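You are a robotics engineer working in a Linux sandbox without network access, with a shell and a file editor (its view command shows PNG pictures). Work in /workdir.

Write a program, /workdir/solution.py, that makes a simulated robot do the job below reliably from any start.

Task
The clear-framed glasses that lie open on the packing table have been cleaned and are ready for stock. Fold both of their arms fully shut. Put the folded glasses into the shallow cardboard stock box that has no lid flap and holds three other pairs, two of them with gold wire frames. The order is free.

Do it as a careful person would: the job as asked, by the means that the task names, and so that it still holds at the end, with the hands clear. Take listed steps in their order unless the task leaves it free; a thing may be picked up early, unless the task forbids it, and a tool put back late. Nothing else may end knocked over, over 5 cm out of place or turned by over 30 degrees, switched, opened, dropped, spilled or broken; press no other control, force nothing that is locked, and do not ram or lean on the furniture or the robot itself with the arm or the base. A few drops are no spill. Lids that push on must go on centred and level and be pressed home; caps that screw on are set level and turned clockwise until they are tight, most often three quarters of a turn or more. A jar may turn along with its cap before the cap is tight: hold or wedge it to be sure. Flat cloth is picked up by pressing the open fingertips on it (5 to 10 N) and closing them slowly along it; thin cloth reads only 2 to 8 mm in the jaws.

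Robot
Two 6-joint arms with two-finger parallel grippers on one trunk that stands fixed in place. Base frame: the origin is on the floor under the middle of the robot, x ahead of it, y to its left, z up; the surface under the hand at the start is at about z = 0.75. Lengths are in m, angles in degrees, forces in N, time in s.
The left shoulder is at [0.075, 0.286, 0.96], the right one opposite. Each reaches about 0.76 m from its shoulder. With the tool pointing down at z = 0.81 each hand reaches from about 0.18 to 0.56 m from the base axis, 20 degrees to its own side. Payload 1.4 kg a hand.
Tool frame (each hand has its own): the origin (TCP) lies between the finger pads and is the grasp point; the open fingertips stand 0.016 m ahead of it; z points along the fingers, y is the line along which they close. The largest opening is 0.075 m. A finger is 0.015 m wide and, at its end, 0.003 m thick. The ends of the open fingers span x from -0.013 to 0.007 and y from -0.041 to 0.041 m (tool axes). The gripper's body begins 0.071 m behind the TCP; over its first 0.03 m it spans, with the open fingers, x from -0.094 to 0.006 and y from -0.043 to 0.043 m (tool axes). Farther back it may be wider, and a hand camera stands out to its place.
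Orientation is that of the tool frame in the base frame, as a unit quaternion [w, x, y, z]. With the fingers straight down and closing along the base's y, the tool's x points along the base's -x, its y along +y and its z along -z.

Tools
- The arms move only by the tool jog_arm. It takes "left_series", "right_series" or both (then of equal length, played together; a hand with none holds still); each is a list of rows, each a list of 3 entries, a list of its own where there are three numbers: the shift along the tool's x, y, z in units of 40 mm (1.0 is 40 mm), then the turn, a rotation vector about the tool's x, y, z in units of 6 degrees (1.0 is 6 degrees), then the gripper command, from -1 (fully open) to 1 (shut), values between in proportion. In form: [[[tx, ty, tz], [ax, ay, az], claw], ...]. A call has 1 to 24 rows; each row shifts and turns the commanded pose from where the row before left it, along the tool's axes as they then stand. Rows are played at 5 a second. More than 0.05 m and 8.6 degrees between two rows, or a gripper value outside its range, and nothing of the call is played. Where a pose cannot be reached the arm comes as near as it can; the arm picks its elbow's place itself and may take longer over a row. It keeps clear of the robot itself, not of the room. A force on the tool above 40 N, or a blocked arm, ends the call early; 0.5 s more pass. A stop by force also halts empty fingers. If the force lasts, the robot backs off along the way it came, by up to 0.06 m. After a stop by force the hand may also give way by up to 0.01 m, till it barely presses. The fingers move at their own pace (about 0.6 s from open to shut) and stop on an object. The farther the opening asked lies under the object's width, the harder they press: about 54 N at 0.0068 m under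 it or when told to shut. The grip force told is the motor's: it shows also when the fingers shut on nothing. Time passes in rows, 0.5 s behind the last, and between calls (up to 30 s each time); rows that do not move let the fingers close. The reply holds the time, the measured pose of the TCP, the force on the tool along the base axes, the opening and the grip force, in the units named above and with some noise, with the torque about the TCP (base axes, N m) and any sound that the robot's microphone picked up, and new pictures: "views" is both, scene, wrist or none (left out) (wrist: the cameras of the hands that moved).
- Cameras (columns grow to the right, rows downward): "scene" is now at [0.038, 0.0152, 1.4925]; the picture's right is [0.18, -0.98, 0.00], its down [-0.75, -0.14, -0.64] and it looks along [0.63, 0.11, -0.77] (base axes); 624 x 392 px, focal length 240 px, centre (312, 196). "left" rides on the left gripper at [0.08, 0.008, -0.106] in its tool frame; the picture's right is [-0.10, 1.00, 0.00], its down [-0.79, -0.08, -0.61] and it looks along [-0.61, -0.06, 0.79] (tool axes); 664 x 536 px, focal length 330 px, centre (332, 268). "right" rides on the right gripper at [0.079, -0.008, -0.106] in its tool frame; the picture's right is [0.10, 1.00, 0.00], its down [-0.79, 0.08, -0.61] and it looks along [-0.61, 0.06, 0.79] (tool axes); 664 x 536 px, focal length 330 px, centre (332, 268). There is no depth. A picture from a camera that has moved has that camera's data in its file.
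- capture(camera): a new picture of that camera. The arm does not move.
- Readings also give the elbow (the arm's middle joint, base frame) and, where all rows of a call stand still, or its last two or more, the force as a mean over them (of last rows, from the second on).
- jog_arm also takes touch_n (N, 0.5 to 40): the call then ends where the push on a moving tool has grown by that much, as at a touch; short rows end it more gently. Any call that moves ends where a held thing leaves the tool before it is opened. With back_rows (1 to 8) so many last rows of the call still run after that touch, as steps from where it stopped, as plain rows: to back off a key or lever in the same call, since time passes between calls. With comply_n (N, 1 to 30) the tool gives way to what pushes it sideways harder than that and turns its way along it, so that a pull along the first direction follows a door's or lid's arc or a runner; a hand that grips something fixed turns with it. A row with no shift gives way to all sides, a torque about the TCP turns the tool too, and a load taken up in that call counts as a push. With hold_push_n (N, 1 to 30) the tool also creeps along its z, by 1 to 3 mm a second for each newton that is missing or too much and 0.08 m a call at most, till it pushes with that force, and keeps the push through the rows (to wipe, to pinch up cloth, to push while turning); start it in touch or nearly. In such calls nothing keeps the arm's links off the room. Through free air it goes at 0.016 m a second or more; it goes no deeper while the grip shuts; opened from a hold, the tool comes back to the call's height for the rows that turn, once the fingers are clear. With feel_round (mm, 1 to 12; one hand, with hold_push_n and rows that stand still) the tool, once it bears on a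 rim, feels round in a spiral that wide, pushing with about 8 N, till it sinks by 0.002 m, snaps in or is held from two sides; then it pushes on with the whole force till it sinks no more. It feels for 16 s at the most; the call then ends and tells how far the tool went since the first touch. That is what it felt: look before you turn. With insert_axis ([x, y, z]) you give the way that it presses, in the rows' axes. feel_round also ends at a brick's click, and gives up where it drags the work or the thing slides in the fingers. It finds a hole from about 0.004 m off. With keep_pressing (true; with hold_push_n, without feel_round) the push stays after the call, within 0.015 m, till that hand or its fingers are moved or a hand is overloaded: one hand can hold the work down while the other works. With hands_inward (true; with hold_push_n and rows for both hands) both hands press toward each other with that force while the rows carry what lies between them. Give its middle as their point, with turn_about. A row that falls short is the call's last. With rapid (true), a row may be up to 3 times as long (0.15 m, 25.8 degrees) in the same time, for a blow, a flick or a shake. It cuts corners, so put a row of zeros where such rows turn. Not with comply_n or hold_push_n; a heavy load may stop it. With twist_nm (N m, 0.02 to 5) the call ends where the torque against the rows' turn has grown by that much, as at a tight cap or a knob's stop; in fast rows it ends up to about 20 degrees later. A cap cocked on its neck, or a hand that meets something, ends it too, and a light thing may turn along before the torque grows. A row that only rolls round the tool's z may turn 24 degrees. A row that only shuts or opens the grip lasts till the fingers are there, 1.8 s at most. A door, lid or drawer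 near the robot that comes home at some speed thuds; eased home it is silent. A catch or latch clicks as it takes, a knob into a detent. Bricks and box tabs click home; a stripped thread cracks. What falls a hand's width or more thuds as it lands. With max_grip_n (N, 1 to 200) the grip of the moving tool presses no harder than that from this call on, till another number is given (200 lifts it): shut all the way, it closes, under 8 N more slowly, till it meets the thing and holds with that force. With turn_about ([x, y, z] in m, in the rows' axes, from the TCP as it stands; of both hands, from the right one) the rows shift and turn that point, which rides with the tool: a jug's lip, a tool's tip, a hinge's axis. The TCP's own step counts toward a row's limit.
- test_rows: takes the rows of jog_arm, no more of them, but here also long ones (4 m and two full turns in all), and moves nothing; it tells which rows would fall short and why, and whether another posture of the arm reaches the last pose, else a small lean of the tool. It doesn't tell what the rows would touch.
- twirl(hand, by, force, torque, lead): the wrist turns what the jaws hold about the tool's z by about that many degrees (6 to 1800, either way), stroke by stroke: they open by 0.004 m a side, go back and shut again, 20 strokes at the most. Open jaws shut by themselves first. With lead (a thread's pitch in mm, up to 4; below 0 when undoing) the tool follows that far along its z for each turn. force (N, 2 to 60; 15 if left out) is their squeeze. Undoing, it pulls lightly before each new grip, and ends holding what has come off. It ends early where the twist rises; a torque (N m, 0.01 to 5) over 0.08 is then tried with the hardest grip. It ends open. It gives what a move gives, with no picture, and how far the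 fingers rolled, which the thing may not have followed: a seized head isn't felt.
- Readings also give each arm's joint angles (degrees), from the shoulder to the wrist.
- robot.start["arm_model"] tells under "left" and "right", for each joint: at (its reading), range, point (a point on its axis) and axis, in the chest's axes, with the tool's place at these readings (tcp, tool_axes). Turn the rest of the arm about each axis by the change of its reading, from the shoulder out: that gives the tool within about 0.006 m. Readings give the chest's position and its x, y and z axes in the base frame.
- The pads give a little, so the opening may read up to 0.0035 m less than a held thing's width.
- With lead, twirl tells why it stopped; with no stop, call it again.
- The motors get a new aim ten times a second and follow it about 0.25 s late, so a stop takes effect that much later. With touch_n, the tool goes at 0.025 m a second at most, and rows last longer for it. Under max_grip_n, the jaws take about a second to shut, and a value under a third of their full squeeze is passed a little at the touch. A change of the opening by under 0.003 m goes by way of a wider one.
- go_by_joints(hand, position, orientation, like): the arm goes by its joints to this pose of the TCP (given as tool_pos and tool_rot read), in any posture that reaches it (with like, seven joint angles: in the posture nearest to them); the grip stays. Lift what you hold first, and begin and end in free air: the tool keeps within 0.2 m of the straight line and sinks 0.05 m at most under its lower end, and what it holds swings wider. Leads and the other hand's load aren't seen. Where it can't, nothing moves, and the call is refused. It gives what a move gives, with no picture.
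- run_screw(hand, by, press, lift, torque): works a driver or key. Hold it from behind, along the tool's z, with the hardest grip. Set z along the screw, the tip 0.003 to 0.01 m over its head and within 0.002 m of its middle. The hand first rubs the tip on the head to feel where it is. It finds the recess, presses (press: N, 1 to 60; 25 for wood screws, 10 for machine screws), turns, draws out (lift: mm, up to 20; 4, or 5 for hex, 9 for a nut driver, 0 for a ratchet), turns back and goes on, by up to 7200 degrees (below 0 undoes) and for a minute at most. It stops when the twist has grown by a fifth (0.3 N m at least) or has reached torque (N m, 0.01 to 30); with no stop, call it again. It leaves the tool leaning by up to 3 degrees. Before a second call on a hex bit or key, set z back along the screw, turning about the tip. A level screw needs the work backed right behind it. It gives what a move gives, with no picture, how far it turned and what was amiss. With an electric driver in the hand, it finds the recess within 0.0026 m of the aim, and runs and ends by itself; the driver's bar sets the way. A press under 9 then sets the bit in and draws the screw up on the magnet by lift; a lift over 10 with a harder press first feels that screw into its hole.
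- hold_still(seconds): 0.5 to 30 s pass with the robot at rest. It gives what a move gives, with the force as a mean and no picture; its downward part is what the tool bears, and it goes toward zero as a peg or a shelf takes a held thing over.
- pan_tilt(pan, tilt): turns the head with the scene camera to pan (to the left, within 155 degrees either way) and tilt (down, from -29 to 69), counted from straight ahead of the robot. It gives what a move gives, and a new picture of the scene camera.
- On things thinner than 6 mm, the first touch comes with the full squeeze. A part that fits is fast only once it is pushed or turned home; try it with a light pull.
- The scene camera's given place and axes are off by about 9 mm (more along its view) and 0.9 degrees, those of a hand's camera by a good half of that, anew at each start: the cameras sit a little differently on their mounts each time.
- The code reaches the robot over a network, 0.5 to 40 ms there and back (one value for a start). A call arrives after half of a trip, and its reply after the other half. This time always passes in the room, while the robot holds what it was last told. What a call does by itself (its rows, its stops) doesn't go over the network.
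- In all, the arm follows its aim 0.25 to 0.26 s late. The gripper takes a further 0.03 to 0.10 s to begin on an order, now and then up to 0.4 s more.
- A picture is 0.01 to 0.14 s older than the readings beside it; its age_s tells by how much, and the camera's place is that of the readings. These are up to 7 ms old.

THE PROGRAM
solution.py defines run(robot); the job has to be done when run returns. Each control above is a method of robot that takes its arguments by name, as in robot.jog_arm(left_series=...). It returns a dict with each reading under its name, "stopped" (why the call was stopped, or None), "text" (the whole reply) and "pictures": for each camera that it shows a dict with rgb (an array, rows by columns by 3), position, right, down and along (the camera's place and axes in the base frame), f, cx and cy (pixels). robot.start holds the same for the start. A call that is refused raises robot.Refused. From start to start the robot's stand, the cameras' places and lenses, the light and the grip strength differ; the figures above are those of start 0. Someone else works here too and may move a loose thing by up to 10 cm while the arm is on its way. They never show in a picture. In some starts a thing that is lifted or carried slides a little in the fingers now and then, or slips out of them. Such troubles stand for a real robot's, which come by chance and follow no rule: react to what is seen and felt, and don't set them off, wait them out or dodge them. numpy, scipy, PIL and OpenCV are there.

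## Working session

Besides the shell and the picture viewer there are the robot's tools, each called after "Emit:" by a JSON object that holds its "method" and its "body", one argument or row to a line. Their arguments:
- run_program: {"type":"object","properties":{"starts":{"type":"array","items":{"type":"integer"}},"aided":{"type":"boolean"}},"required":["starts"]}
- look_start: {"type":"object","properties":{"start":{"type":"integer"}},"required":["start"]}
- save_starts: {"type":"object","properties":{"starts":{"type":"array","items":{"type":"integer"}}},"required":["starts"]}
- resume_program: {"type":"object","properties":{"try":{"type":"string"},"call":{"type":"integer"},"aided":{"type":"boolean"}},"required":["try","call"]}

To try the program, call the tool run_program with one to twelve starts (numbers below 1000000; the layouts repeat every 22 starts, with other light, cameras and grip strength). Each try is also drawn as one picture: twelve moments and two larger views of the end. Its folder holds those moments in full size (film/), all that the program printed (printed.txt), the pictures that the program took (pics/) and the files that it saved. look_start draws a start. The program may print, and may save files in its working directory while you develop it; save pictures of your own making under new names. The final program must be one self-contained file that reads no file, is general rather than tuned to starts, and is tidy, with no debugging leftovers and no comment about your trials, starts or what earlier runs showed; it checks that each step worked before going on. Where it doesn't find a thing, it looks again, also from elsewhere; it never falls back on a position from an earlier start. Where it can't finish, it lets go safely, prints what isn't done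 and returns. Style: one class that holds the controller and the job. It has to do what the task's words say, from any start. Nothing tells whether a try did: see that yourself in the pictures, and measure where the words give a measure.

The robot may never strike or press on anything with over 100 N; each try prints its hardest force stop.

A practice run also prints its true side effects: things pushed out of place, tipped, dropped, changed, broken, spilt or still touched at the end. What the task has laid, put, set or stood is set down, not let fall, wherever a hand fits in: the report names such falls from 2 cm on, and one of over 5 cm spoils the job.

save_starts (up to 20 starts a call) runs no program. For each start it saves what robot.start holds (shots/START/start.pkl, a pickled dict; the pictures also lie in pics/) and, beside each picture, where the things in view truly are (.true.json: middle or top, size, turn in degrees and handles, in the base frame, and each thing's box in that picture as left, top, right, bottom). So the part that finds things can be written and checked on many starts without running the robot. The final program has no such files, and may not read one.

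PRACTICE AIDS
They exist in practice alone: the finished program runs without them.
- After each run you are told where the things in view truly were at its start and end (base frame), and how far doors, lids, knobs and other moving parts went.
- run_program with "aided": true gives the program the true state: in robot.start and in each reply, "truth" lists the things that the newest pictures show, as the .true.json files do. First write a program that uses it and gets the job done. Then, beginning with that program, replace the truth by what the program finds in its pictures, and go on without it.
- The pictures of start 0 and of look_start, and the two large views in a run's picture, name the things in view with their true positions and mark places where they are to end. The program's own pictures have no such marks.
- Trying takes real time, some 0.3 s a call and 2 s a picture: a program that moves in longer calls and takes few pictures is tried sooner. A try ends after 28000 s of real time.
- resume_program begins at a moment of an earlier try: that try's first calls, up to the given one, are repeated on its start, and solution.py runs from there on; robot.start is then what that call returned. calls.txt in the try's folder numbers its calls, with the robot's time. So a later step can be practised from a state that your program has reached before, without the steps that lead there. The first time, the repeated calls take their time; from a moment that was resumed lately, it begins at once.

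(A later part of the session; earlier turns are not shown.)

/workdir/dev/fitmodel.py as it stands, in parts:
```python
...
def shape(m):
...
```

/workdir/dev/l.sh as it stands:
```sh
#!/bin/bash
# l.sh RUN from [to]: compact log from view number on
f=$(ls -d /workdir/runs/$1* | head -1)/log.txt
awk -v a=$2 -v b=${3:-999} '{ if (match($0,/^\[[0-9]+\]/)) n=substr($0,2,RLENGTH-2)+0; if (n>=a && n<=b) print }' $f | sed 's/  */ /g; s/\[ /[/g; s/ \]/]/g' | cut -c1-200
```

```bash
cd /workdir && cat src/c_arms.py
```

```text
class Job:
    """The controller of both arms, and the job that it does with them."""

    def __init__(self, robot):
        self.robot = robot
        self.reply = robot.start
        self.aim = {hand: self.tool(hand) for hand in HANDS}
        self.opening = {hand: min(self.reply[hand + "_width"], JAW_SPAN) for hand in HANDS}
        self.holder, self.held, self.grip_width, self.safe_place = None, None, 0.0, None
        self.box, self.folded = None, False
        self.table = dict.fromkeys(HANDS, TABLE_Z)
        self.mount = {}
        for hand, mirror in zip(HANDS, (1, -1)):
            flip = np.array([1, mirror, 1])
            axes = (CAMERA_AXES * flip).T * [mirror, 1, 1]
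            self.mount[hand] = Pose(CAMERA_PLACE * flip, Rotation.from_matrix(axes).as_matrix())

    # ---------------------------------------------------------------- the arms

    def tool(self, hand):
        w, x, y, z = self.reply[hand + "_tool_rot"]
        return Pose(np.array(self.reply[hand + "_tool_pos"]), Rotation.from_quat([x, y, z, w]).as_matrix())

    def joints(self, hand):
        return np.array(self.reply[hand + "_joint angles"])[JOINTS]

    def shoulder(self, hand):
        """The point of the table plane under the arm's first joint."""
        return np.r_[self.forward(hand, self.joints(hand))[1][0, :2], TABLE_Z]

    def forward(self, hand, joints):
        """The tool's pose at these joint angles, with each joint's point and axis."""
        arm = self.robot.start["arm_model"][hand]
        link = Pose(np.array(self.robot.start["chest position"]), np.array(self.robot.start["chest axes"]).T)
        points, axes = [], []
        for index, angle in zip(JOINTS, joints):
            point, axis = np.array(arm["point"][index]), np.array(arm["axis"][index])
            points.append(apply(link, point))
            axes.append(link.R @ axis)
            R = turn(axis, angle - arm["at"][index])
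            link = compose(link, Pose(point - R @ point, R))
        return compose(link, Pose(np.array(arm["tcp"]), np.array(arm["tool_axes"]).T)), np.array(points), np.array(axes)

    def solve(self, hand, pose, joints=None, margin=3.0):
        """Joint angles that give this pose and keep a margin to the limits, or None."""
        limits = np.array(self.robot.start["arm_model"][hand]["range"])[JOINTS] + [margin, -margin]
        limits[2, 0] = max(limits[2, 0], 19.0 + margin)
        if joints is None:
            joints = np.array(self.robot.start["arm_model"][hand]["at"])[JOINTS] * [0, 1, 1, 0.5, 1, 0]
        for _ in range(40):
            joints = np.clip(joints, limits[:, 0], limits[:, 1])
            now, points, axes = self.forward(hand, joints)
            miss = np.r_[pose.p - now.p, 0.2 * rotvec(pose.R @ now.R.T)]
            if np.linalg.norm(miss) < 3e-4:
                return joints
            slope = np.vstack([np.cross(axes, now.p - points).T, 0.2 * axes.T])
            step = np.degrees(slope.T @ np.linalg.solve(slope @ slope.T + 1e-4 * np.eye(6), miss))
            joints = joints + step * min(1.0, 20.0 / np.abs(step).max())
        return None

    def bend(self, hand, *poses):
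        """The least bend of the elbow among these poses, 0 if one is out of reach. A straight arm is hard to steer."""
        postures = [self.solve(hand, pose) for pose in poses]
        return min(0.0 if joints is None else joints[2] for joints in postures)

    @staticmethod
    def between(start, goal, step):
        spin = rotvec(goal.R @ start.R.T)
        distance, angle = np.linalg.norm(goal.p - start.p), np.degrees(np.linalg.norm(spin))
        count = int(max(distance / step, angle / min(8, 400 * step))) + 1
        return [Pose(start.p + (goal.p - start.p) * k, Rotation.from_rotvec(spin * k).as_matrix() @ start.R)
                for k in np.arange(1, count + 1) / count]

    def plan(self, hand, start, waypoints, step):
        """Row-sized poses on straight lines through the waypoints, and the joint angles at each."""
        path, postures = [start], [self.joints(hand)]
        for goal in waypoints:
            path += self.between(path[-1], goal, step)
        for pose in path[1:]:
            postures.append(self.solve(hand, pose, postures[-1], margin=0.0))
            if postures[-1] is None:
                raise Trouble(f"the {hand} hand cannot reach {np.round(pose.p, 3)}")
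        return path[1:], postures[1:]

    def swing(self, hand, goal, step=0.035):
        """Row-sized poses of a free move in which all joints turn evenly."""
        start, end = self.solve(hand, self.aim[hand], self.joints(hand), margin=0.0), self.solve(hand, goal)
        if end is None:
            raise Trouble(f"the {hand} hand cannot reach {np.round(goal.p, 3)}")
        start = self.joints(hand) if start is None else start
        path = [self.aim[hand]]
        for share in np.linspace(0, 1, int(np.abs(end - start).max() / 4) + 2)[1:]:
            path += self.between(path[-1], self.forward(hand, start + share * (end - start))[0], step)
        return path[1:]

    def send(self, paths, **options):
        """Play paths of poses, one per hand. Returns why the arms stopped early, or None."""
        length = max(len(path) for path in paths.values())
        for first in range(0, length, 24):
            series, before = {}, dict(self.aim)
            for hand, path in paths.items():
                rows = series[hand + "_series"] = []
                for index in range(first, min(first + 24, length)):
                    goal = path[min(index, len(path) - 1)]
                    step = compose(inverse(self.aim[hand]), goal)
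                    claw = float(np.clip(1 - 2 * self.opening[hand] / JAW_SPAN, -1, 1))
                    rows.append([(step.p / 0.04).tolist(), (np.degrees(rotvec(step.R)) / 6).tolist(), claw])
                    self.aim[hand] = goal
            try:
                self.reply = self.robot.jog_arm(**series, **options)
            except self.robot.Refused as refusal:
                self.aim = before
                return str(refusal)
            if self.reply["stopped"]:
                for hand in paths:
                    self.aim[hand] = self.tool(hand)
                return self.reply["stopped"]
            for hand in [hand for hand in paths if f"{hand} hand out of reach" in self.reply["text"]]:
                self.resync(hand)
        return None

    def resync(self, hand):
        """A row that falls short changes the commanded pose: make the measured one the command."""
        self.aim[hand] = self.tool(hand)
        with contextlib.suppress(self.robot.Refused):
            self.reply = self.robot.go_by_joints(
                hand=hand, position=self.reply[hand + "_tool_pos"], orientation=self.reply[hand + "_tool_rot"],
                like=self.reply[hand + "_joint angles"])

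    def play(self, paths):
        stopped = self.send(paths)
        if stopped:
            raise Trouble(f"a move was stopped ({stopped})")

    def move(self, hand, *waypoints, step=0.02):
        self.play({hand: self.plan(hand, self.aim[hand], waypoints, step)[0]})

    def lead(self, hand, postures):
        """Command each joint ahead of these postures by as much as its friction holds it back."""
        last = self.joints(hand)
        command = self.solve(hand, self.aim[hand], last, margin=-2.0)
        if command is None or np.abs(command - last).max() > 7 or np.linalg.norm(self.reply[hand + "_force"]) > 28:
            raise Trouble(f"something holds the {hand} hand back")
        ahead, poses = command - last, []
        for joints in postures:
            way = np.sign(joints - last) * (np.abs(joints - last) > 0.12)
            ahead = np.where((way != 0) & (way * ahead < 0.5 * JOINT_LAG), way * JOINT_LAG, ahead)
            poses.append(self.forward(hand, joints + ahead)[0])
            last = joints
        self.move(hand, *poses, step=0.04)

    def guide(self, hand, *waypoints, step=0.01, tolerance=0.0018):
        """An exact move, in short stretches, and then corrections by the least turn of the joints."""
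        goal, postures = waypoints[-1], self.plan(hand, self.tool(hand), waypoints, step)[1]
        for first in range(0, len(postures), 3):
            self.lead(hand, postures[first:first + 3])
        for attempt in range(8):
            now = self.tool(hand)
            if np.linalg.norm(goal.p - now.p) < tolerance + 0.0002 * attempt:
                return
            _, points, axes = self.forward(hand, self.joints(hand))
            slope = np.vstack([np.cross(axes, now.p - points).T, 0.1 * axes.T])
            miss = np.r_[goal.p - now.p, 0.1 * rotvec(goal.R @ now.R.T)]
            change = np.linalg.solve(slope.T @ slope + 1e-3 * np.eye(6), slope.T @ miss)
            self.lead(hand, [self.joints(hand) + np.degrees(change)])
        if np.linalg.norm(goal.p - self.tool(hand).p) > tolerance + 0.006:
            raise Trouble(f"the {hand} hand does not get to its place")

    def settle(self, hand, pose):
        """A short, slow move without corrections, so that the soft joints yield to what the hand meets."""
        self.lead(hand, self.plan(hand, self.tool(hand), [pose], 0.003)[1])

    def jaws(self, hand, opening, force=200):
        self.opening[hand] = opening
        self.send({hand: [self.aim[hand]]}, max_grip_n=force)
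        return self.reply[hand + "_width"]

    # ---------------------------------------------------------------- the cameras

    @staticmethod
    def camera(picture, pose=None, tool=None, opening=0.0):
        pose = pose or Pose(np.array(picture["position"]), np.c_[picture["right"], picture["down"], picture["along"]])
        return Camera(np.asarray(picture["rgb"]), pose.p, pose.R, picture["f"],
                      np.array([picture["cx"], picture["cy"]]) - 0.5, tool, opening)

    def look(self, name):
        self.reply = self.robot.hold_still(seconds=0.5)
        picture = self.robot.capture(camera=name)["pictures"][name]
        if name == "scene":
            return self.camera(picture)
        tool = self.tool(name)
        return self.camera(picture, compose(tool, self.mount[name]), tool, self.reply[name + "_width"])

    def calibrate(self, hand, camera):
        """Correct where the camera sits on the hand from where it shows the open fingertips."""
        mirror = 1 if hand == "left" else -1
        camera = camera._replace(p=self.mount[hand].p, R=self.mount[hand].R)
        colour = np.log(cv2.GaussianBlur(camera.rgb.astype(np.float32), (0, 0), 0.7) + 10.0)
        apexes, found = FINGER_APEX * [1, mirror, 1], []
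        for apex, outline in zip(apexes, FINGER_OUTLINE):
            points, along = resample(np.array(outline) * [mirror, 1], 40)
            normal = 1.5 * along[:, ::-1] * [-1, 1]
            best = project(camera, apex)
            for half, step in ((32, 1.0), (1.5, 0.25)):
                spots = grid([*best, 0], half, step)[:, None, :2] + points
                edge = np.linalg.norm([sample(plane, spots + normal) - sample(plane, spots - normal)
                                       for plane in colour.transpose(2, 0, 1)], axis=0)
                score = np.sqrt(edge).mean(axis=1)
                best = (spots - points)[score.argmax(), 0]
            if (edge[score.argmax()] > 0.15).mean() < 0.7:
                return False
            found.append(best)

        def mounted(x):
            return camera._replace(p=camera.p + 1e-3 * x[:3], R=camera.R @ turn(UP, x[3]))

        fit = least_squares(lambda x: (project(mounted(x), apexes) - found).ravel(), np.zeros(4)).x
        if np.linalg.norm(fit[:3]) > 18 or abs(fit[3]) > 3:
            return False
        self.mount[hand] = Pose(mounted(fit).p, mounted(fit).R)
        return True
```

```bash
cd /workdir && cat src/d_job.py src/e_run.py
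```

```text
    # ---------------------------------------------------------------- getting ready

    def park(self, *hands):
        """Take the hands up and aside, out of the scene camera's way."""
        self.play({hand: self.swing(hand, Pose(np.array([0.36, 0.40 * SIDE_OF[hand], 1.12]), pointing(15, 62)))
                   for hand in hands})

    def prepare(self):
        """Park the hands and calibrate their cameras, trying other backgrounds where the fingers do not stand out."""
        self.opening = dict.fromkeys(HANDS, JAW_SPAN)
        self.park(*HANDS)
        for hand in HANDS:
            for outward, lean in ((0, 62), (15, 75), (-15, 50), (-25, 80), (35, 60)):
                pose = Pose(self.aim[hand].p, pointing(15 + outward * SIDE_OF[hand], lean))
                if self.bend(hand, pose):
                    self.play({hand: self.swing(hand, pose)})
                    if self.calibrate(hand, self.look(hand)):
                        break
        self.park(*HANDS)

    # ---------------------------------------------------------------- finding things

    def spot_box(self, camera):
        """The stock box in the scene camera's picture, or None."""
        guesses = search_box(camera, grid([0.6, 0.1, TABLE_Z], 0.32, 0.008), range(-135, 45, 6))
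        box = match_box(camera, guesses, (0.003, 1.0))
        return level(box.pose) if box.support > 0.7 else None

    def spot_glasses(self, camera, places, spread):
        """The glasses at one of these places on the table, or None; and whether it is plain how they lie."""
        near = np.min([np.linalg.norm(places - self.shoulder(hand), axis=1) for hand in HANDS], axis=0) < 0.72
        places = places[near & (places[:, 0] > 0.25) & (box_distance(self.box, places) > 0.005)]
        if len(places) == 0:
            return None, False
        sightings = []
        for face, folds in ((0, np.zeros(2)), (0, SHUT), (1, SHUT), (-1, SHUT)):
            guesses = guesses_on_table(resting(face, folds), places, range(0, 360, 8))
            sightings.append(match_glasses(camera, guesses, folds, (*spread, 4.0 if face else 20.0)))
        best = max(sightings, key=lambda seen: seen.score)
        if best.support[0] < 0.7 or best.score < 52:
            return None, False
        rivals = [seen.score for seen in sightings if facing(seen.pose) != facing(best.pose)]
        return best, best.score > max(rivals + [58]) + 12

    def look_closer(self, place):
        """Search the table around this place with a hand's camera. Returns the glasses or None."""
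        place = np.r_[place[:2], TABLE_Z]
        for lean, hand in itertools.product((15, 30, 45), HANDS):
            bearing = azimuth(place - self.shoulder(hand))
            view = Pose(place - 0.03 * heading(bearing) + 0.12 * UP, pointing(bearing, lean))
            if self.bend(hand, view) > LEAST_BEND:
                self.opening[hand] = JAW_SPAN
                self.play({hand: self.swing(hand, view)})
                camera = self.look(hand)
                self.park(hand)
                seen = self.spot_glasses(camera, grid(place, 0.12, 0.003), (0.012, 5.0))[0]
                if seen is None:
                    break
                return seen._replace(pose=compose(level(footing(seen)), resting(facing(seen.pose), seen.folds)))
        return None

    def survey(self):
        """Look over the table, in other directions and from close by too if need be.
        Returns the picture, and the glasses or None."""
        self.box, glasses, plain = None, None, False
        for pan, tilt in ((0, 54), (-25, 50), (25, 50)):
            self.robot.pan_tilt(pan=pan, tilt=tilt)
            camera = self.look("scene")
            self.box = self.box or self.spot_box(camera)
            if self.box:
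                glasses, plain = self.spot_glasses(camera, grid([0.52, 0.0, TABLE_Z], 0.4, 0.005), (0.003, 3.0))
            if glasses:
                break
        if self.box is None:
            raise Trouble("the stock box is not to be seen")
        likely = glasses.pose if glasses else self.safe_place
        return camera, self.look_closer(likely.p) if likely and not plain else glasses

    def find(self, hand, glasses):
        """Find the glasses on the table with a hand's camera, near where they are thought to be."""
        camera, face = self.look(hand), facing(glasses.pose)
        yaws = azimuth(glasses.pose.R[:, 0]) + np.arange(-16, 17, 4)
        rest, places = resting(face, glasses.folds), grid([*glasses.pose.p[:2], TABLE_Z], 0.06, 0.003)
        guesses = [guess for height in np.linspace(-0.016, 0.016, 5)
                   for guess in guesses_on_table(rest, places + height * UP, yaws)]
        glasses = match_glasses(camera, guesses, glasses.folds, (0.012, 5.0, 4.0 if face else 8.0), tries=12)
        if glasses.support[0] < 0.7:
            raise Trouble("the glasses are not where they were")
        return glasses

    def track(self, hand, glasses, slack, spread):
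        """Measure the glasses anew with a hand's camera that has moved a little."""
        camera = self.look(hand)
        seen = match_glasses(camera, guesses_near(camera, glasses.pose, slack, spread[1]), glasses.folds, spread)
        if seen.support[0] < 0.6:
            raise Trouble(f"the {hand} camera has lost the glasses")
        return seen

    def find_box(self, camera):
        """Measure the box in a picture of the left camera that shows its near wall."""
        box = match_box(camera, guesses_around(self.box, 0.045, 0.015, 0.012), (0.015, 3.0))
        if box.support < 0.74:
            raise Trouble("the stock box is not where it was")
        self.box = box.pose

    def track_box(self, camera):
        """Follow the box in a picture of the left camera after a short move."""
        box = match_box(camera, guesses_around(self.box, 0.006, 0.006, 0.006), (0.004, 1.2), (8, 5, 3, 2))
        if box.support < 0.6:
            raise Trouble("the left camera has lost the stock box")
        self.box = box.pose

    def work_spot(self, camera, near):
        """A place of bare table close by, in easy reach of both hands and clear of the box.
        It is turned so that open arms would point at the left shoulder."""
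        colour = cv2.medianBlur(camera.rgb, 9).astype(np.float32)
        bare = ((colour.max(axis=2) < 140) & (np.ptp(colour, axis=2) < 0.3 * colour.max(axis=2) + 4)).astype(np.float32)

        def cost(spot):
            clutter = 1 - sample(bare, project(camera, apply(spot, grid([0, 0.02, 0], 0.08, 0.02))), 0).mean()
            crowding = max(0.0, 0.12 - box_distance(self.box, apply(spot, grid([0, 0.07, 0], 0.08, 0.02))).min())
            stretch = max(0.0, np.linalg.norm(spot.p - shoulder) - 0.55)
            return np.linalg.norm(spot.p - near) + clutter + 5 * crowding + 2 * stretch

        shoulder = self.shoulder("left")
        spots = [Pose(shoulder + reach * heading(bearing), turn(UP, bearing + 90))
                 for reach in np.arange(0.5, 0.6, 0.0125) for bearing in range(-56, -26, 2)]
        return min((spot for spot in spots if spot.p[0] > NEAREST_WORK), key=cost)

    # ---------------------------------------------------------------- holding the glasses

    def ease(self, hand, frame, *poses):
        """How easily the hand gets to these poses in that frame: the elbow's least bend, or 0 if it is blocked."""
        poses = [compose(frame, pose) for pose in poses]
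        points = np.array([apply(pose, HAND_POINTS) for pose in poses])
        low = points[points[..., 2] < TABLE_Z + BOX_HEIGHT + 0.008]
        body = points[:, HAND_POINTS[:, 2] < -0.05]
        if (box_distance(self.box, low) < 0.006).any() or body[..., 2].min() < TABLE_Z + 0.02:
            return 0.0
        return min(self.bend(hand, *poses), EASY_BEND)

    def easiest(self, hand, grips, pose):
        """The first of these grips that is in easy reach with the glasses at this pose, else the best, or None."""
        ease = [self.ease(hand, pose, grip, above(grip, facing(pose), 0.07)) for grip in grips]
        return grips[int(np.argmax(ease))] if max(ease, default=0) > LEAST_BEND else None

    def take(self, hand, glasses, grips):
        """Come down on the glasses under the hand's camera, grip them in one of these ways and lift them."""
        face, grip = facing(glasses.pose), self.easiest(hand, grips, glasses.pose)
        self.opening[hand] = 0.068 if face else 0.03
        self.play({hand: self.swing(hand, compose(glasses.pose, above(grip, face, 0.07)))})
        glasses = self.find(hand, glasses)
        grip = self.easiest(hand, grips, glasses.pose) or grip
        for height, spread in ((0.05, 0.012), (0.024, 0.005), (0.011 if face < 0 else 0.006, 0.003)):
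            self.guide(hand, compose(glasses.pose, above(grip, face, height)))
            before, glasses = glasses, self.track(hand, glasses, 0.012, (spread, 500 * spread, 4.0))
        if np.linalg.norm(glasses.pose.p - before.pose.p) > 0.01:
            raise Trouble(f"the {hand} camera's views of the glasses disagree")
        if face < 0:
            self.settle(hand, compose(glasses.pose, above(grip, face, -0.002)))
        else:
            self.guide(hand, compose(glasses.pose, grip))
        self.table[hand] = footing(glasses).p[2]
        place = compose(inverse(self.tool(hand)), glasses.pose).p
        self.held = glasses._replace(pose=Pose(np.array([place[0], inverse(grip).p[1], place[2]]), grip.R.T), score=0.0)
        self.holder, self.grip_width, self.safe_place = hand, 0.046 if face else 0.004, glasses.pose
        self.jaws(hand, 0.0, GRIP_FORCE)
        self.carry(shifted(self.check_hold().pose, 0.014 * UP))
        return self.check_hold()

    def gripping(self):
        """Tighten a grip that has gone slack. Do the fingers stand as wide as on the glasses?"""
        if self.reply[self.holder + "_grasp_force"] < 0.3 * GRIP_FORCE:
            self.jaws(self.holder, 0.0, GRIP_FORCE)
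        return 0.4 * self.grip_width < self.reply[self.holder + "_width"] < self.grip_width + 0.012

    def check_grip(self):
        if not self.gripping():
            raise Trouble(f"the glasses are not in the {self.holder} hand")

    def check_hold(self, folds=None, doubt=3.0, camera=None):
        """Make sure that the glasses are in the fingers, and follow them if they have slid. Returns them as seen.
        A pinched frame shows edge-on, which tells the angles of its arms but not how it has slid."""
        hand, camera = self.holder, camera or self.look(self.holder)
        self.check_grip()
        folds, spread = self.held.folds if folds is None else folds, (0.002, 2.0, doubt)
        pose = compose(camera.tool, self.held.pose)
        seen = match_glasses(camera, [(pose.R, pose.p[None])], folds, spread)
        if seen.support.min() < 0.8:
            slid = match_glasses(camera, guesses_in_grip(camera.tool, self.held.pose), folds, spread)
            if slid.support[0] > 0.85 and slid.score > seen.score + 6:
                seen = slid
                pose = slid.pose if facing(pose) and slid.score > 0.9 * self.held.score else pose
        if seen.support[0] < 0.4:
            raise Trouble(f"the {hand} camera has lost the glasses")
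        self.held = seen._replace(pose=compose(inverse(camera.tool), pose), score=max(seen.score, self.held.score))
        return seen._replace(pose=pose)

    def carry(self, *poses, step=0.015):
        """Move the held glasses through these poses."""
        waypoints = [compose(pose, inverse(self.held.pose)) for pose in poses]
        self.guide(self.holder, *waypoints, step=step, tolerance=0.0025)

    def put_down(self, pose):
        """Lower the held glasses to this pose, the last bit yielding to what they meet, and let go."""
        self.carry(shifted(pose, 0.015 * UP))
        self.check_grip()
        self.carry(shifted(pose, 0.005 * UP), step=0.008)
        self.settle(self.holder, compose(pose, inverse(self.held.pose)))
        self.let_go()

    def let_go(self):
        """Open the fingers a little and draw them off the glasses."""
        hand, self.holder = self.holder, None
        self.jaws(hand, self.reply[hand + "_width"] + 0.016, GRIP_FORCE)
        back = UP if self.grip_width > 0.02 else compose(self.tool(hand), self.held.pose).R[:, 2]
        clear = shifted(self.aim[hand], 0.05 * back)
        self.move(hand, clear, shifted(clear, 0.025 * UP), step=0.012)

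    def fetch(self, glasses, spot, yaw):
        """Bring glasses that lie awkwardly to the work spot, and turn them as near to this yaw as a hand can."""
        face = facing(glasses.pose)
        grips = [clasping(lean, end, face) if face else pinching(lean, end)
                 for lean in (range(26, 51, 6) if face else range(15, 56, 10)) for end in (-1, 1)]
        usable = {hand: [grip for grip in grips if self.easiest(hand, [grip], glasses.pose)] for hand in HANDS}
        twists = (0, 20, -20, 40, -40, 70, -70, 100, -100)
        for twist, flip, hand in itertools.product(twists, (0, 180 * abs(face)), HANDS):
            goal = compose(Pose(spot.p, turn(UP, yaw + twist + flip)), resting(face, glasses.folds))
            grips = [grip for grip in usable[hand] if self.ease(hand, goal, grip, above(grip, face, 0.07)) >= EASY_BEND]
            if grips:
                glasses = self.take(hand, glasses, grips)
                goal = shifted(goal, (self.table[hand] - TABLE_Z) * UP)
                self.carry(shifted(glasses.pose, 0.02 * UP), shifted(goal, 0.03 * UP), step=0.02)
                self.put_down(goal)
                return self.park(hand)
        raise Trouble("the glasses are out of reach")

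    # ---------------------------------------------------------------- folding

    def review(self):
        """Measure the held glasses from behind with the left camera; the right one then reads the last degrees."""
        glasses = self.check_hold()
        self.move("left", compose(glasses.pose, STANDBY), step=0.03)
        seen = self.track("left", glasses, 0.036, (0.012, 15.0, 30.0))
        if seen.support.min() < 0.6:
            raise Trouble("the left camera does not make out the arms of the glasses")
        droop = np.degrees(rotvec(glasses.pose.R.T @ seen.pose.R))[1]
        if abs(droop) > 9:
            R = turn(self.held.pose.R[:, 1], droop)
            self.held = self.held._replace(pose=compose(Pose(TIP - R @ TIP, R), self.held.pose))
        edge_on = self.check_hold(seen.folds, 6.0)
        agree = (edge_on.support[1:] > 0.5) & (np.abs(edge_on.folds - seen.folds) < 12)
        self.held = self.held._replace(folds=np.where(agree, edge_on.folds, seen.folds))
        return seen._replace(folds=self.held.folds)

    def fold_arm(self, k, glasses):
        """Push one arm shut with the left fingertips while the right hand holds the frame."""
        side, at, lag = SIDES[k], glasses.folds[k] - 18, 0.0
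        self.move("left", compose(glasses.pose, shifted(pusher(side, at), [0, 0.04, 0.06])), step=0.03)
        glasses = self.track("left", glasses, 0.024, (0.012, 5.0, 3.0))
        for height in (0.045, 0.0):
            self.guide("left", compose(glasses.pose, shifted(pusher(side, at), [0, 0, height])))
            glasses = self.track("left", glasses, 0.012, (0.008, 4.0, 3.0))
        for goal in (40, 70, SHUT[k] - 4, SHUT[k] + 2, SHUT[k] + 3):
            if goal < self.held.folds[k] + 2 or self.held.folds[k] > SHUT[k] - 2:
                continue
            aim = goal + lag
            arc = [compose(glasses.pose, pusher(side, fold)) for fold in np.r_[np.arange(at, aim, 7)[1:], aim]]
            self.guide("left", *arc, tolerance=0.003)
            at, folds = aim, self.held.folds.copy()
            folds[k] = min(goal, SHUT[k])
            seen = self.check_hold(folds, 8.0)
            if at - seen.folds[k] > 20:
                break
            lag = np.clip(at - seen.folds[k], -5, 10) if seen.support[1 + k] > 0.5 else lag
        way_out = [compose(glasses.pose, shifted(pusher(side, at), away)) for away in ([0, 0.025, 0], [0, 0.07, 0.04])]
        self.move("left", *way_out, step=0.015)

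    def fold(self, glasses, spot):
        """Hold the frame at the work spot; fold the right arm, which has to lie under the other, then the left one."""
        self.take("right", glasses, FOLDING_GRIPS)
        spot = shifted(spot, (self.table["right"] - TABLE_Z) * UP)
        self.carry(compose(spot, FOLDING))
        self.safe_place = compose(spot, resting(0, self.held.folds))
        self.opening["left"] = 0.0
        self.play({"left": self.swing("left", compose(compose(spot, FOLDING), STANDBY))})
        glasses = self.review()
        for k in (1, 0):
            for doubt in (2, 4, 6):
                if glasses.folds[k] < SHUT[k] - doubt:
                    self.fold_arm(k, glasses)
                    glasses = self.review()
            if glasses.folds[k] < SHUT[k] - FOLD_DOUBT:
                raise Trouble("an arm of the glasses does not shut")
        self.confirm_shut(glasses)
        self.move("left", shifted(self.aim["left"], spot.R @ [0, 0.04, 0.04]))
        self.park("left")
        standing = compose(Pose(spot.p, turn(UP, azimuth(spot.p - self.shoulder("right")) + 100)), resting(0, SHUT))
        self.carry(shifted(standing, 0.022 * UP), step=0.02)
        self.put_down(standing)
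        self.topple("right", self.held._replace(pose=standing))

    def confirm_shut(self, glasses, doubt=FOLD_DOUBT):
        self.folded = (glasses.folds >= SHUT - doubt).all()
        if not self.folded:
            raise Trouble("the arms of the glasses are not fully shut")

    def topple(self, hand, glasses):
        """Nudge the standing, folded glasses over onto their arms, lenses up."""
        self.opening[hand] = 0.066
        self.play({hand: self.swing(hand, compose(footing(glasses), toppler(0.03, 0.09)))})
        glasses = self.find(hand, glasses)
        for height in (0.065, 0.035):
            self.guide(hand, compose(footing(glasses), toppler(-0.028, height)), step=0.015)
            glasses = self.track(hand, glasses, 0.012, (0.005, 3.0, 3.0))
        self.confirm_shut(glasses)
        self.guide(hand, compose(footing(glasses), toppler(-0.02, 0.026)))
        self.guide(hand, compose(footing(glasses), toppler(0.03, 0.026)), step=0.005, tolerance=0.005)
        self.move(hand, shifted(self.aim[hand], 0.07 * UP))
        self.park(hand)

    # ---------------------------------------------------------------- stowing

    def berth(self, face, end, back=0.0, up=0.0):
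        """Where the glasses go: lengthwise over the lenses of the pairs in the box, where they tip none of them."""
        along, across = np.sign(apply(inverse(self.box), self.shoulder("left"))[:2])
        thickness = 0.02 if face > 0 else 0.004
        place = np.array([(BERTH[0] + back) * along, BERTH[1] * across, STOCK_HEIGHT + thickness + up])
        return compose(compose(self.box, Pose(place, turn(UP, 90 + 90 * along))), inverse(lying(face, end)))

    def stowing_grips(self, face):
        """The grips on flat-lying glasses with which the left hand gets them into the box."""
        bends = {}
        for lean, end in itertools.product((32, 38, 44, 48), (1, -1)):
            poses = [compose(self.berth(face, end, 0, up), clasping(lean, end, face)) for up in (0, 0.05)]
            bends[lean, end] = self.bend("left", *poses)
        least = max(min(max(bends.values()), 45), LEAST_BEND)
        return [clasping(*way, face) for way, bend in bends.items() if bend >= least]

    def stow(self, glasses, grips):
        """Take the flat-lying glasses by the rim of a lens and lay them into the box."""
        face = facing(glasses.pose)
        glasses = self.take("left", glasses, grips)
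        end = np.sign(inverse(self.held.pose).p[0])
        self.carry(Pose(np.r_[glasses.pose.p[:2], self.berth(face, end, 0, 0.055).p[2]], glasses.pose.R))
        self.check_hold()
        for back, up, measure in ((0.11, 0.055, self.find_box), (0.01, 0.04, self.track_box)):
            self.carry(self.berth(face, end, back, up), step=0.02)
            camera = self.look("left")
            self.check_hold(camera=camera)
            measure(camera)
        self.put_down(self.berth(face, end))

    def inspect(self):
        """Look into the box with the left camera. Are the glasses lying in it?"""
        along = np.sign(apply(inverse(self.box), self.shoulder("left"))[0])
        self.opening["left"] = JAW_SPAN
        views = [compose(self.box, Pose(np.array([back * along, 0, 0.17]), pointing(90 + 90 * along, lean)))
                 for lean, back in itertools.product((25, 35, 45), (0.13, 0.17))]
        for view in [view for view in views if self.bend("left", view) > 35][:2]:
            self.play({"left": self.swing("left", view)})
            camera = self.look("left")
            self.find_box(camera)
            seen = match_glasses(camera, guesses_in_box(self.box), SHUT, (0.008, 8.0, 4.0), tries=24)
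            if seen.support.min() > 0.7 and seen.score > 52:
                self.confirm_shut(seen, 2 * FOLD_DOUBT)
                self.park("left")
                return True
        self.park("left")
        return False

    # ---------------------------------------------------------------- the job

    def advance(self):
        """Do the next step that the state of things calls for. Returns whether the job is done."""
        camera, glasses = self.survey()
        if glasses is None:
            if self.folded and self.inspect():
                return True
            raise Trouble("the glasses are not to be seen")
        spot, face = self.work_spot(camera, glasses.pose.p), facing(glasses.pose)
        yaw = azimuth(spot.R[:, 0])
        if face:
            grips = self.stowing_grips(face)
            if not grips:
                raise Trouble("the stock box is out of reach")
            if self.easiest("left", grips, glasses.pose):
                self.stow(glasses, grips)
                return self.inspect()
            self.fetch(glasses, spot, yaw + 90)
            return False
        nudge = toppler(-0.03, 0.09), toppler(-0.03, 0.02), toppler(0.03, 0.02)
        for hand in ("right", "left"):
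            if self.folded and self.ease(hand, footing(glasses), *nudge) > 40:
                self.topple(hand, glasses)
                return False
        if self.easiest("right", FOLDING_GRIPS, glasses.pose):
            self.fold(glasses, spot)
        else:
            self.fetch(glasses, spot, yaw)
        return False

    def retreat(self, hand):
        """Take the load off a hand, draw it back along its fingers and park it."""
        now = self.tool(hand)
        if now.p[2] < 1.0:
            clear = shifted(now, -0.05 * now.R[:, 2])
            self.move(hand, now, clear, shifted(clear, 0.04 * UP), step=0.012)
        self.park(hand)

    def give_back(self):
        """If the glasses are still in the fingers, bring them back to where they last lay."""
        if not self.gripping():
            return
        self.move(self.holder, self.tool(self.holder))
        now = compose(self.tool(self.holder), self.held.pose)
        if np.linalg.norm(now.p - self.safe_place.p) > 0.012:
            by_box = box_distance(self.box, now.p) < 0.1
            height = max(now.p[2], self.safe_place.p[2] + (0.09 if by_box else 0.02))
            self.carry(*[Pose(np.r_[pose.p[:2], height], pose.R) for pose in (now, self.safe_place)])
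            self.carry(shifted(self.safe_place, 0.008 * UP))
            self.settle(self.holder, compose(self.safe_place, inverse(self.held.pose)))

    @staticmethod
    def attempt(step, *arguments):
        try:
            step(*arguments)
        except Trouble as trouble:
            print(f"While drawing back: {trouble}.")
            return False
        return True

    def recover(self):
        """After trouble: set down what is still held, and park the hands."""
        for hand in sorted(HANDS, key=lambda hand: hand == self.holder):
            if hand == self.holder:
                if not self.attempt(self.give_back):
                    self.attempt(self.give_back)
                self.attempt(self.let_go)
            self.attempt(self.retreat, hand)

    def run(self):
        for step in [self.prepare] + [self.advance] * 14:
            try:
                if step():
                    print("The glasses are folded and lie in the stock box.")
                    return
            except Trouble as trouble:
                print(f"Trouble: {trouble}.")
                self.recover()
        state = "folded, but" if self.folded else "not folded, and"
        print(f"Not done: the glasses are {state} not seen in the stock box.")


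def run(robot):
    Job(robot).run()
```

```bash
cd /workdir && cat dev/dbg.py dev/e7.py dev/build.sh dev/mock.py dev/s.sh dev/sum.sh; ls runs/039_start100 | head -100
```

```text
import pickle, re, traceback
np.set_printoptions(precision=4, suppress=True, linewidth=170)


class Dev(Job):
    verbose = True
    def __init__(self, robot):
        super().__init__(robot)
        self.n = 0; self.truth = robot.start.get("truth")
        cap = robot.capture
        class R:
            def __getattr__(_, k): return getattr(robot, k)
            def jog_arm(_, **kw):
                o = robot.jog_arm(**kw)
                odd = [l for l in o["text"].split("\n") if "allow a turn" not in l and not re.match(r"(t|left_.*|right_.*|chest .*|head .*): [-\[0-9]", l)]
                if odd: open("texts.txt", "a").write(f"n{self.n} t{o['t']} stopped={o['stopped']} {odd}\n")
                return o
            def capture(_, **kw):
                o = cap(**kw); self.truth = o.get("truth"); return o
        self.robot = R()

    def look(self, name):
        cam = super().look(name); self.n += 1
        c = (*cam[:5], None if cam.tool is None else tuple(cam.tool), cam.opening)
        pickle.dump((name, c, {k: v for k, v in self.reply.items() if k != "pictures"}, self.truth), open(f"v{self.n:02d}.pkl", "wb"))
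        return cam

    def tr(self):
        if not self.truth: return ""
        g = [t for t in self.truth if t["name"] == "clear glasses"]
        out = [f"G{t['centre']} y{t['yaw']} t{t['tilt']}" for t in g]
        for n in ("left temple arm", "right temple arm"):
            c = [t for t in self.truth if t["name"] == n and g and 0.06 < np.linalg.norm(np.array(t["pivot"]) - g[0]["centre"]) < 0.075]
            if c: out.append(f"{n[0]}={c[0]['now']}")
        return " ".join(out)

    def draw(self, cam, pts, tag):
        im = cam.rgb[:, :, ::-1].copy()
        for u, v in zip(project(cam, pts), visible(cam, pts)):
            cv2.circle(im, tuple(np.round(np.clip(u, -999, 999) * 8).astype(int)), 6, (0, 0, 255) if v else (255, 100, 0), -1, cv2.LINE_AA, 3)
        cv2.putText(im, f"{self.n} {tag}", (5, 20), 0, .6, (0, 255, 255), 2)
        cv2.imwrite(f"o{self.n:02d}.png", im)

    def calibrate(self, hand, cam):
        ok = super().calibrate(hand, cam); self.say(f"[{self.n}] calib {hand} {ok} {self.mount[hand].p}"); return ok

    def note(self, cam, s, tag):
        if len(s) == 3:
            self.draw(cam, apply(s[0], np.vstack([f + BOX_HEIGHT * UP - w * o for o, f in box_walls() for w in (0, BOX_WALL)])), tag)
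            tb = [t["top"] for t in self.truth or [] if t["name"] == "left stock box" and "top" in t]
            return self.say(f"[{self.n}] {tag} p{s[0].p} yaw {azimuth(s[0].R[:,0]):.1f} z{s[0].R[:,2].round(2)} sup {s[1]:.2f} | {tb}")
        self.draw(cam, apply(s.pose, wire(s.folds)[0]), tag)
        self.say(f"[{self.n}] t{self.reply['t']} {tag} p{s.pose.p} yaw {azimuth(s.pose.R[:,0]):.1f} z{s.pose.R[:,2].round(2)} x{s.pose.R[2,0]:.2f} folds{s.folds.round(1)} sup{s.support.round(2)} {s.score:.0f} | {self.tr()}")

    def say(self, text):
        open("log.txt", "a").write(text + "\n")

    def state(self, h, goal=None, tag=""):
        goal = goal or self.aim[h]; t = self.tool(h)
        self.say(f"   {tag} {h} p{t.p} err{(1e3*(t.p-goal.p)).round(1)} {np.degrees(rotvec(t.R@goal.R.T)).round(1)} lead{(1e3*(self.aim[h].p-goal.p)).round(0)} F{self.reply[h+'_force']} w{self.reply[h+'_width']} g{self.reply[h+'_grasp_force']} {self.reply['stopped'] or ''}")

    def guide(self, hand, *w, **k):
        try: super().guide(hand, *w, **k)
        finally: self.state(hand, w[-1])

    def jaws(self, hand, *a, **k):
        r = super().jaws(hand, *a, **k); self.state(hand, tag="jaws"); return r


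def _move(self, hand, *w, **k):
    try: Job.move(self, hand, *w, **k)
    finally:
        t = self.tool(hand)
        open("moves.txt", "a").write(f"n{self.n} t{self.reply['t']} {hand} aim{self.aim[hand].p} tool{t.p} d{(1e3*(t.p-self.aim[hand].p)).round(1)} rot{np.degrees(rotvec(t.R@self.aim[hand].R.T)).round(1)} F{self.reply[hand+'_force']} q{self.joints(hand)}\n")
Dev.move = _move


def _recover(self):
    self.say("!! " + traceback.format_exc().strip().split("\n")[-1]); Job.recover(self)
Dev.recover = _recover


def _wrap(f):
    def g(cam, *a, **k):
        import sys
        r = f(cam, *a, **k); fr = sys._getframe(1); who = fr.f_code.co_name
        name = "scene" if cam.tool is None else fr.f_locals.get("hand", "left")
        tag = name + " box" if len(r) == 3 else {"spot_glasses": f"scene face{facing(r.pose)}", "inspect": "inspect"}.get(who, name)
        _J[0].note(cam, r, tag); return r
    return g
_J = []
match_glasses, match_box = _wrap(match_glasses), _wrap(match_box)


def run(robot):
    j = Dev(robot); _J.append(j)
    try: go(j)
    except Exception: j.say(traceback.format_exc()); print(traceback.format_exc()[-300:])

def go(j):
    j.run()
#!/bin/bash
# build.sh [eN]: dev build with logging; without an argument the final file
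cd /workdir
if [ -z "$1" ]; then cat src/*.py > solution.py; else cat src/[a-d]*.py dev/dbg.py dev/$1.py > solution.py; fi
python3 -c "import ast;ast.parse(open('solution.py').read())"; awk 'length>120 && !d{print "long: " $0} /^import pickle/{d=1}' solution.py
import sys,pickle,glob
exec(''.join(open(f).read() for f in sorted(glob.glob('/workdir/src/*.py'))))
np.set_printoptions(precision=3,suppress=True,linewidth=170)
class _R: pass
def mock(s=0):
    r=_R(); r.start=pickle.load(open(f'/workdir/shots/{s}/start.pkl','rb')); return Job(r)
def load(run,i):
    n,c,r,t=pickle.load(open(glob.glob(f'/workdir/runs/{run}*')[0]+f'/v{i:02d}.pkl','rb'))
    if len(c)==5:
        tool=None
        if n!='scene':
            w,x,y,z=r[n+'_tool_rot']; tool=Pose(np.array(r[n+'_tool_pos']),Rotation.from_quat([x,y,z,w]).as_matrix())
        c=(*c,tool,r.get(n+'_width',0))
    elif c[5] is not None: c=(*c[:5],Pose(*c[5]),c[6])
    return Camera(*c),t
#!/bin/bash
# s.sh RUN from [to]: very compact log
/workdir/dev/l.sh $1 $2 $3 | sed -E 's/(0\.[0-9]{3})[0-9]/\1/g; s/ (err\[[^]]*\]) \[[^]]*\]/ \1/; s/<run_path>.Trouble: //; s/([^0-9])0\./\1./g; s/([0-9])\.0 /\1 /g; s/folds/f/; s/yaw /y/' | grep -v "scene box"
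#!/bin/bash
# sum.sh RUN: one block per start: troubles + last sighting
for d in /workdir/runs/$1_*; do echo "== $(basename $d) looks $(ls $d/v*.pkl | wc -l): $(tail -1 $d/printed.txt | cut -c1-60)"
grep -B1 '^!!' $d/log.txt | grep -v '^--' | sed -E 's/<run_path>.Trouble: //; s/ +/ /g' | awk '/^!!/{print "   " substr(prev,1,22) " " substr($0,1,90)} {prev=$0}' | head -${2:-8}
grep ' inspect ' $d/log.txt | tail -1 | sed -E 's/.*folds/   folds/; s/ +/ /g'; done
calls.txt
film
film.png
log.txt
moves.txt
o03.png
o04.png
o05.png
o06.png
o07.png
o08.png
o09.png
o10.png
o100.png
o101.png
o102.png
o103.png
o104.png
o105.png
o106.png
o107.png
o108.png
o109.png
o11.png
o110.png
o111.png
o112.png
o113.png
o12.png
o13.png
o14.png
o15.png
o16.png
o17.png
o18.png
o19.png
o20.png
o21.png
o22.png
o23.png
o24.png
o25.png
o26.png
o27.png
o28.png
o29.png
o30.png
o31.png
o32.png
o33.png
o34.png
o35.png
o36.png
o37.png
o38.png
o39.png
o40.png
o41.png
o42.png
o43.png
o44.png
o45.png
o46.png
o47.png
o48.png
o49.png
o50.png
o51.png
o52.png
o53.png
o54.png
o55.png
o56.png
o57.png
o58.png
o59.png
o60.png
o61.png
o62.png
o63.png
o64.png
o65.png
o66.png
o67.png
o68.png
o69.png
o70.png
o71.png
o72.png
o73.png
o74.png
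o75.png
o76.png
o77.png
o78.png
o79.png
o80.png
o81.png
o82.png
o83.png
```

```bash
cd /workdir && dev/s.sh 039_start100 38 60 | cut -c1-200; python3 -c "
import cv2,numpy as np
a=cv2.imread('runs/039_start100/o38.png');b=cv2.imread('runs/039_start100/o39.png')
a=cv2.resize(a[100:330,220:480],None,fx=2.33,fy=2.33,interpolation=cv2.INTER_CUBIC)
a=cv2.copyMakeBorder(a,0,536-a.shape[0],0,0,0)
cv2.imwrite('tmp/a.png',np.hstack([a,b]))"
```

```text
[38] t163.8 scene face0 p[.757 .193 .759] y137.7 z[-.07 -.11 .99] x.02 f[88. -1.7] sup[.31 .5 .75] 14 | G[.462, -.129, .763] y-55 t5 l=85 r=87.6
[38] t163.8 scene face0 p[.740 .200 .754] y137.7 z[-.39 -.41 .82] x-.01 f[62.2 37.8] sup[.68 .38 .42] 25 | G[.462, -.129, .763] y-55 t5 l=85 r=87.6
[38] t163.8 scene face1 p[.697 .224 .759] y-136.3 z[.69 -.72 .09] x.05 f[80.8 84.8] sup[.32 .62 .71] 7 | G[.462, -.129, .763] y-55 t5 l=85 r=87.6
[38] t163.8 scene face-1 p[.476 -.122 .762] y-55.4 z[-.82 -.57 .02] x-.06 f[88. 88.8] sup[.98 .58 .83] 84 | G[.462, -.129, .763] y-55 t5 l=85 r=87.6
[39] t177 left p[.509 -.181 .750] y-55.4 z[-.82 -.57 .01] x-.02 f[88. 84.] sup[.85 .83 .92] 56 | G[.462, -.129, .763] y-55 t5 l=85 r=87.6
 left p[.476 -.155 .805] err[. .9 -.] lead[-2. -1. -6.] F[-6.1, 7.9, 1.3] w.067 g.1 
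[40] t181.5 left p[.515 -.193 .741] y-51.9 z[-.78 -.6 .17] x.04 f[88. 83.3] sup[.89 .67 1.] 58 | G[.462, -.129, .763] y-55 t5 l=85 r=87.6
 left p[.483 -.167 .776] err[.8 -1.4 7.] lead[-7. 10. -63.] F[-7.2, 7.7, 22.8] w.067 g.1 
!! something holds the left hand back
[41] t200.7 scene face0 p[.757 .188 .760] y130.9 z[-.15 -.08 .98] x-.04 f[14.8 3.3] sup[.37 .38 .88] 22 | G[.462, -.129, .763] y-55 t5 l=85 r=87.6
[41] t200.7 scene face0 p[.740 .201 .754] y137.7 z[-.4 -.41 .82] x-.02 f[62.2 37.9] sup[.68 .33 .38] 23 | G[.462, -.129, .763] y-55 t5 l=85 r=87.6
[41] t200.7 scene face1 p[.697 .224 .759] y-136.2 z[.69 -.72 .09] x.05 f[80.8 84.9] sup[.32 .62 .71] 7 | G[.462, -.129, .763] y-55 t5 l=85 r=87.6
[41] t200.7 scene face-1 p[.475 -.122 .762] y-55.2 z[-.82 -.57 .01] x-.07 f[88. 88.6] sup[.98 .58 .83] 84 | G[.462, -.129, .763] y-55 t5 l=85 r=87.6
[42] t214 left p[.509 -.183 .750] y-56 z[-.83 -.56 -.] x-.01 f[88. 83.7] sup[.82 .83 .88] 52 | G[.462, -.129, .763] y-55 t5 l=85 r=87.6
 left p[.475 -.156 .803] err[-. .8 -1.2] lead[3. -3. 12.] F[.4, .5, -2.4] w.067 g.1 
[43] t221.3 left p[.502 -.175 .756] y-53.8 z[-.8 -.59 .1] x-.02 f[88. 84.8] sup[.88 .58 1.] 51 | G[.462, -.129, .763] y-55 t5 l=85 r=87.6
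 left p[.469 -.148 .786] err[-.1 .6 -.2] lead[-3. 3. -9.] F[-1.3, .9, 1.4] w.067 g.1 
[44] t225.1 left p[.507 -.172 .759] y-52.7 z[-.78 -.6 .15] x-.01 f[88. 83.1] sup[.78 .83 1.] 40 | G[.462, -.129, .763] y-55 t5 l=85 r=87.6
 left p[.473 -.146 .779] err[. .1 2.1] lead[2. 2. -12.] F[-7.9, 5.1, 4.8] w.067 g.2 
[45] t228.4 left p[.506 -.170 .773] y-52 z[-.78 -.61 .14] x-.02 f[85.3 83.] sup[.49 .67 1.] 12 | G[.462, -.129, .763] y-55 t5 l=85 r=87.6
!! the left camera has lost the glasses
[46] t240.7 scene face0 p[.757 .188 .760] y130.4 z[-.16 -.08 .98] x-.04 f[17.5 3.8] sup[.35 .33 .88] 20 | G[.462, -.129, .763] y-55 t5 l=85 r=87.6
[46] t240.7 scene face0 p[.739 .201 .754] y137.7 z[-.39 -.41 .82] x-.02 f[62.1 37.9] sup[.66 .33 .38] 22 | G[.462, -.129, .763] y-55 t5 l=85 r=87.6
[46] t240.7 scene face1 p[.697 .225 .759] y-136.1 z[.69 -.71 .09] x.04 f[80.6 84.9] sup[.35 .62 .71] 11 | G[.462, -.129, .763] y-55 t5 l=85 r=87.6
[46] t240.7 scene face-1 p[.475 -.122 .762] y-54.9 z[-.82 -.58 .02] x-.07 f[88. 88.6] sup[.98 .62 .83] 85 | G[.462, -.129, .763] y-55 t5 l=85 r=87.6
[47] t254 left p[.508 -.182 .750] y-55.8 z[-.83 -.56 .01] x-.01 f[88. 83.6] sup[.8 .83 .88] 52 | G[.462, -.129, .763] y-55 t5 l=85 r=87.6
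 left p[.474 -.157 .806] err[-.1 -.2 1.6] lead[-2. -1. -4.] F[-.2, 1.4, .5] w.067 g.0 
[48] t258.6 left p[.504 -.18 .751] y-53.2 z[-.79 -.59 .14] x-.01 f[88. 84.5] sup[.89 .67 1.] 56 | G[.462, -.129, .763] y-55 t5 l=85 r=87.6
 left p[.471 -.153 .780] err[-.6 -.5 -.7] lead[. -2. 6.] F[.0, .2, -1.6] w.067 g.1 
[49] t262.3 left p[.513 -.178 .735] y-53.9 z[-.8 -.59 .14] x-.03 f[88. 88.] sup[.52 .78 .96] 19 | G[.462, -.129, .763] y-55 t5 l=85 r=87.6
!! the left camera has lost the glasses
[50] t274.4 scene face0 p[.757 .192 .759] y137.8 z[-.07 -.12 .99] x.03 f[88. -1.7] sup[.31 .42 .75] 12 | G[.462, -.129, .763] y-55 t5 l=85 r=87.6
[50] t274.4 scene face0 p[.739 .201 .754] y137.8 z[-.39 -.41 .83] x-.02 f[62.2 37.7] sup[.66 .33 .42] 24 | G[.462, -.129, .763] y-55 t5 l=85 r=87.6
[50] t274.4 scene face1 p[.697 .224 .759] y-136.5 z[.69 -.72 .09] x.05 f[81. 84.9] sup[.31 .62 .75] 7 | G[.462, -.129, .763] y-55 t5 l=85 r=87.6
[50] t274.4 scene face-1 p[.475 -.122 .762] y-55.4 z[-.82 -.57 .01] x-.07 f[88. 88.8] sup[.98 .62 .83] 85 | G[.462, -.129, .763] y-55 t5 l=85 r=87.6
[51] t288.4 left p[.501 -.172 .757] y-56.7 z[-.84 -.55 -.02] x-.05 f[88. 84.5] sup[.83 .83 .88] 53 | G[.462, -.129, .763] y-55 t5 l=85 r=87.6
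 left p[.469 -.148 .813] err[1.1 -.2 -.2] lead[-. -1. -5.] F[-7.8, 8.9, .0] w.067 g.0 
[52] t292.8 left p[.496 -.166 .761] y-57.6 z[-.84 -.53 -.03] x-.06 f[88. 84.7] sup[.82 .83 .83] 53 | G[.462, -.129, .763] y-55 t5 l=85 r=87.6
 left p[.462 -.14 .789] err[-.4 1. -1.5] lead[3. -1. 9.] F[6.0, -5.7, -1.0] w.067 g.1 
[53] t295.8 left p[.504 -.162 .762] y-56.4 z[-.83 -.55 -.06] x-.07 f[88. 83.5] sup[.68 .79 1.] 34 | G[.462, -.129, .763] y-55 t5 l=85 r=87.6
 left p[.470 -.137 .779] err[.9 -.3 -.2] lead[3. -5. 12.] F[-5.8, 4.9, -.9] w.067 g.1 
[54] t300.7 left p[.508 -.167 .762] y-56.4 z[-.83 -.55 -.07] x-.07 f[88. 85.2] sup[.66 .92 1.] 39 | G[.462, -.129, .763] y-55 t5 l=85 r=87.6
 jaws left p[.472 -.142 .773] err[.1 -2.1 13.] lead[. . .] F[-5.5, 5.3, 3.9] w.042 g9.6 
[55] t305.7 left p[.507 -.168 .762] y-57.6 z[-.84 -.53 -.06] x-.07 f[88. 84.6] sup[.53 .63 .96] 4 | G[.465, -.127, .763] y-51 t5 l=85 r=87.6
[55] t305.7 left p[.503 -.163 .775] y-57.4 z[-.84 -.53 -.05] x-.08 f[84.3 83.3] sup[.58 .71 .71] 13 | G[.465, -.127, .763] y-51 t5 l=85 r=87.6
 left p[.471 -.141 .785] err[-.7 1.9 -1.8] lead[1. -3. 9.] F[2.2, -2.7, -1.8] w.042 g15 
[56] t311.1 left p[.507 -.166 .774] y-57.5 z[-.84 -.53 -.06] x-.08 f[82.7 84.5] sup[.48 .75 .88] 4 | G[.464, -.125, .773] y-50 t5 l=84.9 r=87.5
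[56] t311.1 left p[.499 -.161 .786] y-56.6 z[-.83 -.55 -.06] x.01 f[88. 81.2] sup[.55 .79 1.] 22 | G[.464, -.125, .773] y-50 t5 l=84.9 r=87.5
 left p[.472 -.141 .855] err[.7 .1 -.8] lead[2. -3. 13.] F[-.1, .3, -1.4] w.042 g15.1 
[57] t314.4 left p[.507 -.166 .844] y-57.5 z[-.84 -.53 -.06] x-.08 f[85.6 85.7] sup[.53 .62 .92] 8 | G[.464, -.126, .843] y-50 t5 l=84.8 r=87.5
[57] t314.4 left p[.493 -.147 .833] y-56.4 z[-.84 -.53 -.05] x-.38 f[77.1 83.1] sup[.61 .92 .92] 16 | G[.464, -.126, .843] y-50 t5 l=84.8 r=87.5
 left p[.560 .179 .851] err[-.6 -.4 -2.1] lead[-1. -3. 6.] F[5.4, -.3, -.5] w.042 g14.8 
[58] t323.6 left p[.599 .16 .843] y-46.7 z[-.73 -.69 .02] x-.01 f[88. 86.2] sup[.41 .42 .29] -9 | G[.548, .188, .844] y-39 t3 l=84.5 r=87.4
[58] t323.6 left p[.602 .152 .822] y-45 z[-.71 -.71 .01] x-.36 f[88. 85.3] sup[.8 .92 .88] 19 | G[.548, .188, .844] y-39 t3 l=84.5 r=87.4
[58] left box p[.694 .075 .759] y-50.7 z[-.06 . 1.] sup .85 | [[.694, .086, .753]]
 left p[.623 .106 .844] err[-.1 -.2 .6] lead[. -. 8.] F[-3.5, 1.6, -2.5] w.042 g14.3 
[59] t328.8 left p[.660 .083 .837] y-50.1 z[-.77 -.64 -.04] x.01 f[88. 85.7] sup[.49 .54 .92] 2 | G[.612, .118, .835] y-44 t3 l=84.4 r=87.3
[59] t328.8 left p[.657 .089 .824] y-50.7 z[-.78 -.62 -.04] x-.24 f[80.3 83.3] sup[.8 .88 .92] 29 | G[.612, .118, .835] y-44 t3 l=84.4 r=87.3
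[59] left box p[.699 .077 .756] y-47.9 z[-.07 -.03 1.] sup .82 | [[.694, .086, .753]]
 left p[.635 .095 .815] err[-.7 -.8 -.9] lead[1. -2. -4.] F[-8.3, 2.9, 1.3] w.042 g12.7 
 left p[.637 .096 .808] err[1.1 -.7 1.9] lead[-3. -1. -9.] F[2.2, -1.6, 1.3] w.041 g11.5 
 jaws left p[.635 .096 .797] err[4.2 -.2 7.7] lead[. . .] F[-4.6, .6, 1.9] w.057 g.0 
[60] left box p[.695 .081 .754] y-48.8 z[-.04 -.03 1.] sup .94 | [[.694, .086, .753]]
[60] t339.2 inspect p[.643 .104 .794] y141.6 z[-.61 -.73 -.31] x.06 f[86.8 86.5] sup[.63 .71 .96] 39 | G[.624, .103, .795] y-42 t22 l=84.3 r=87.7
```

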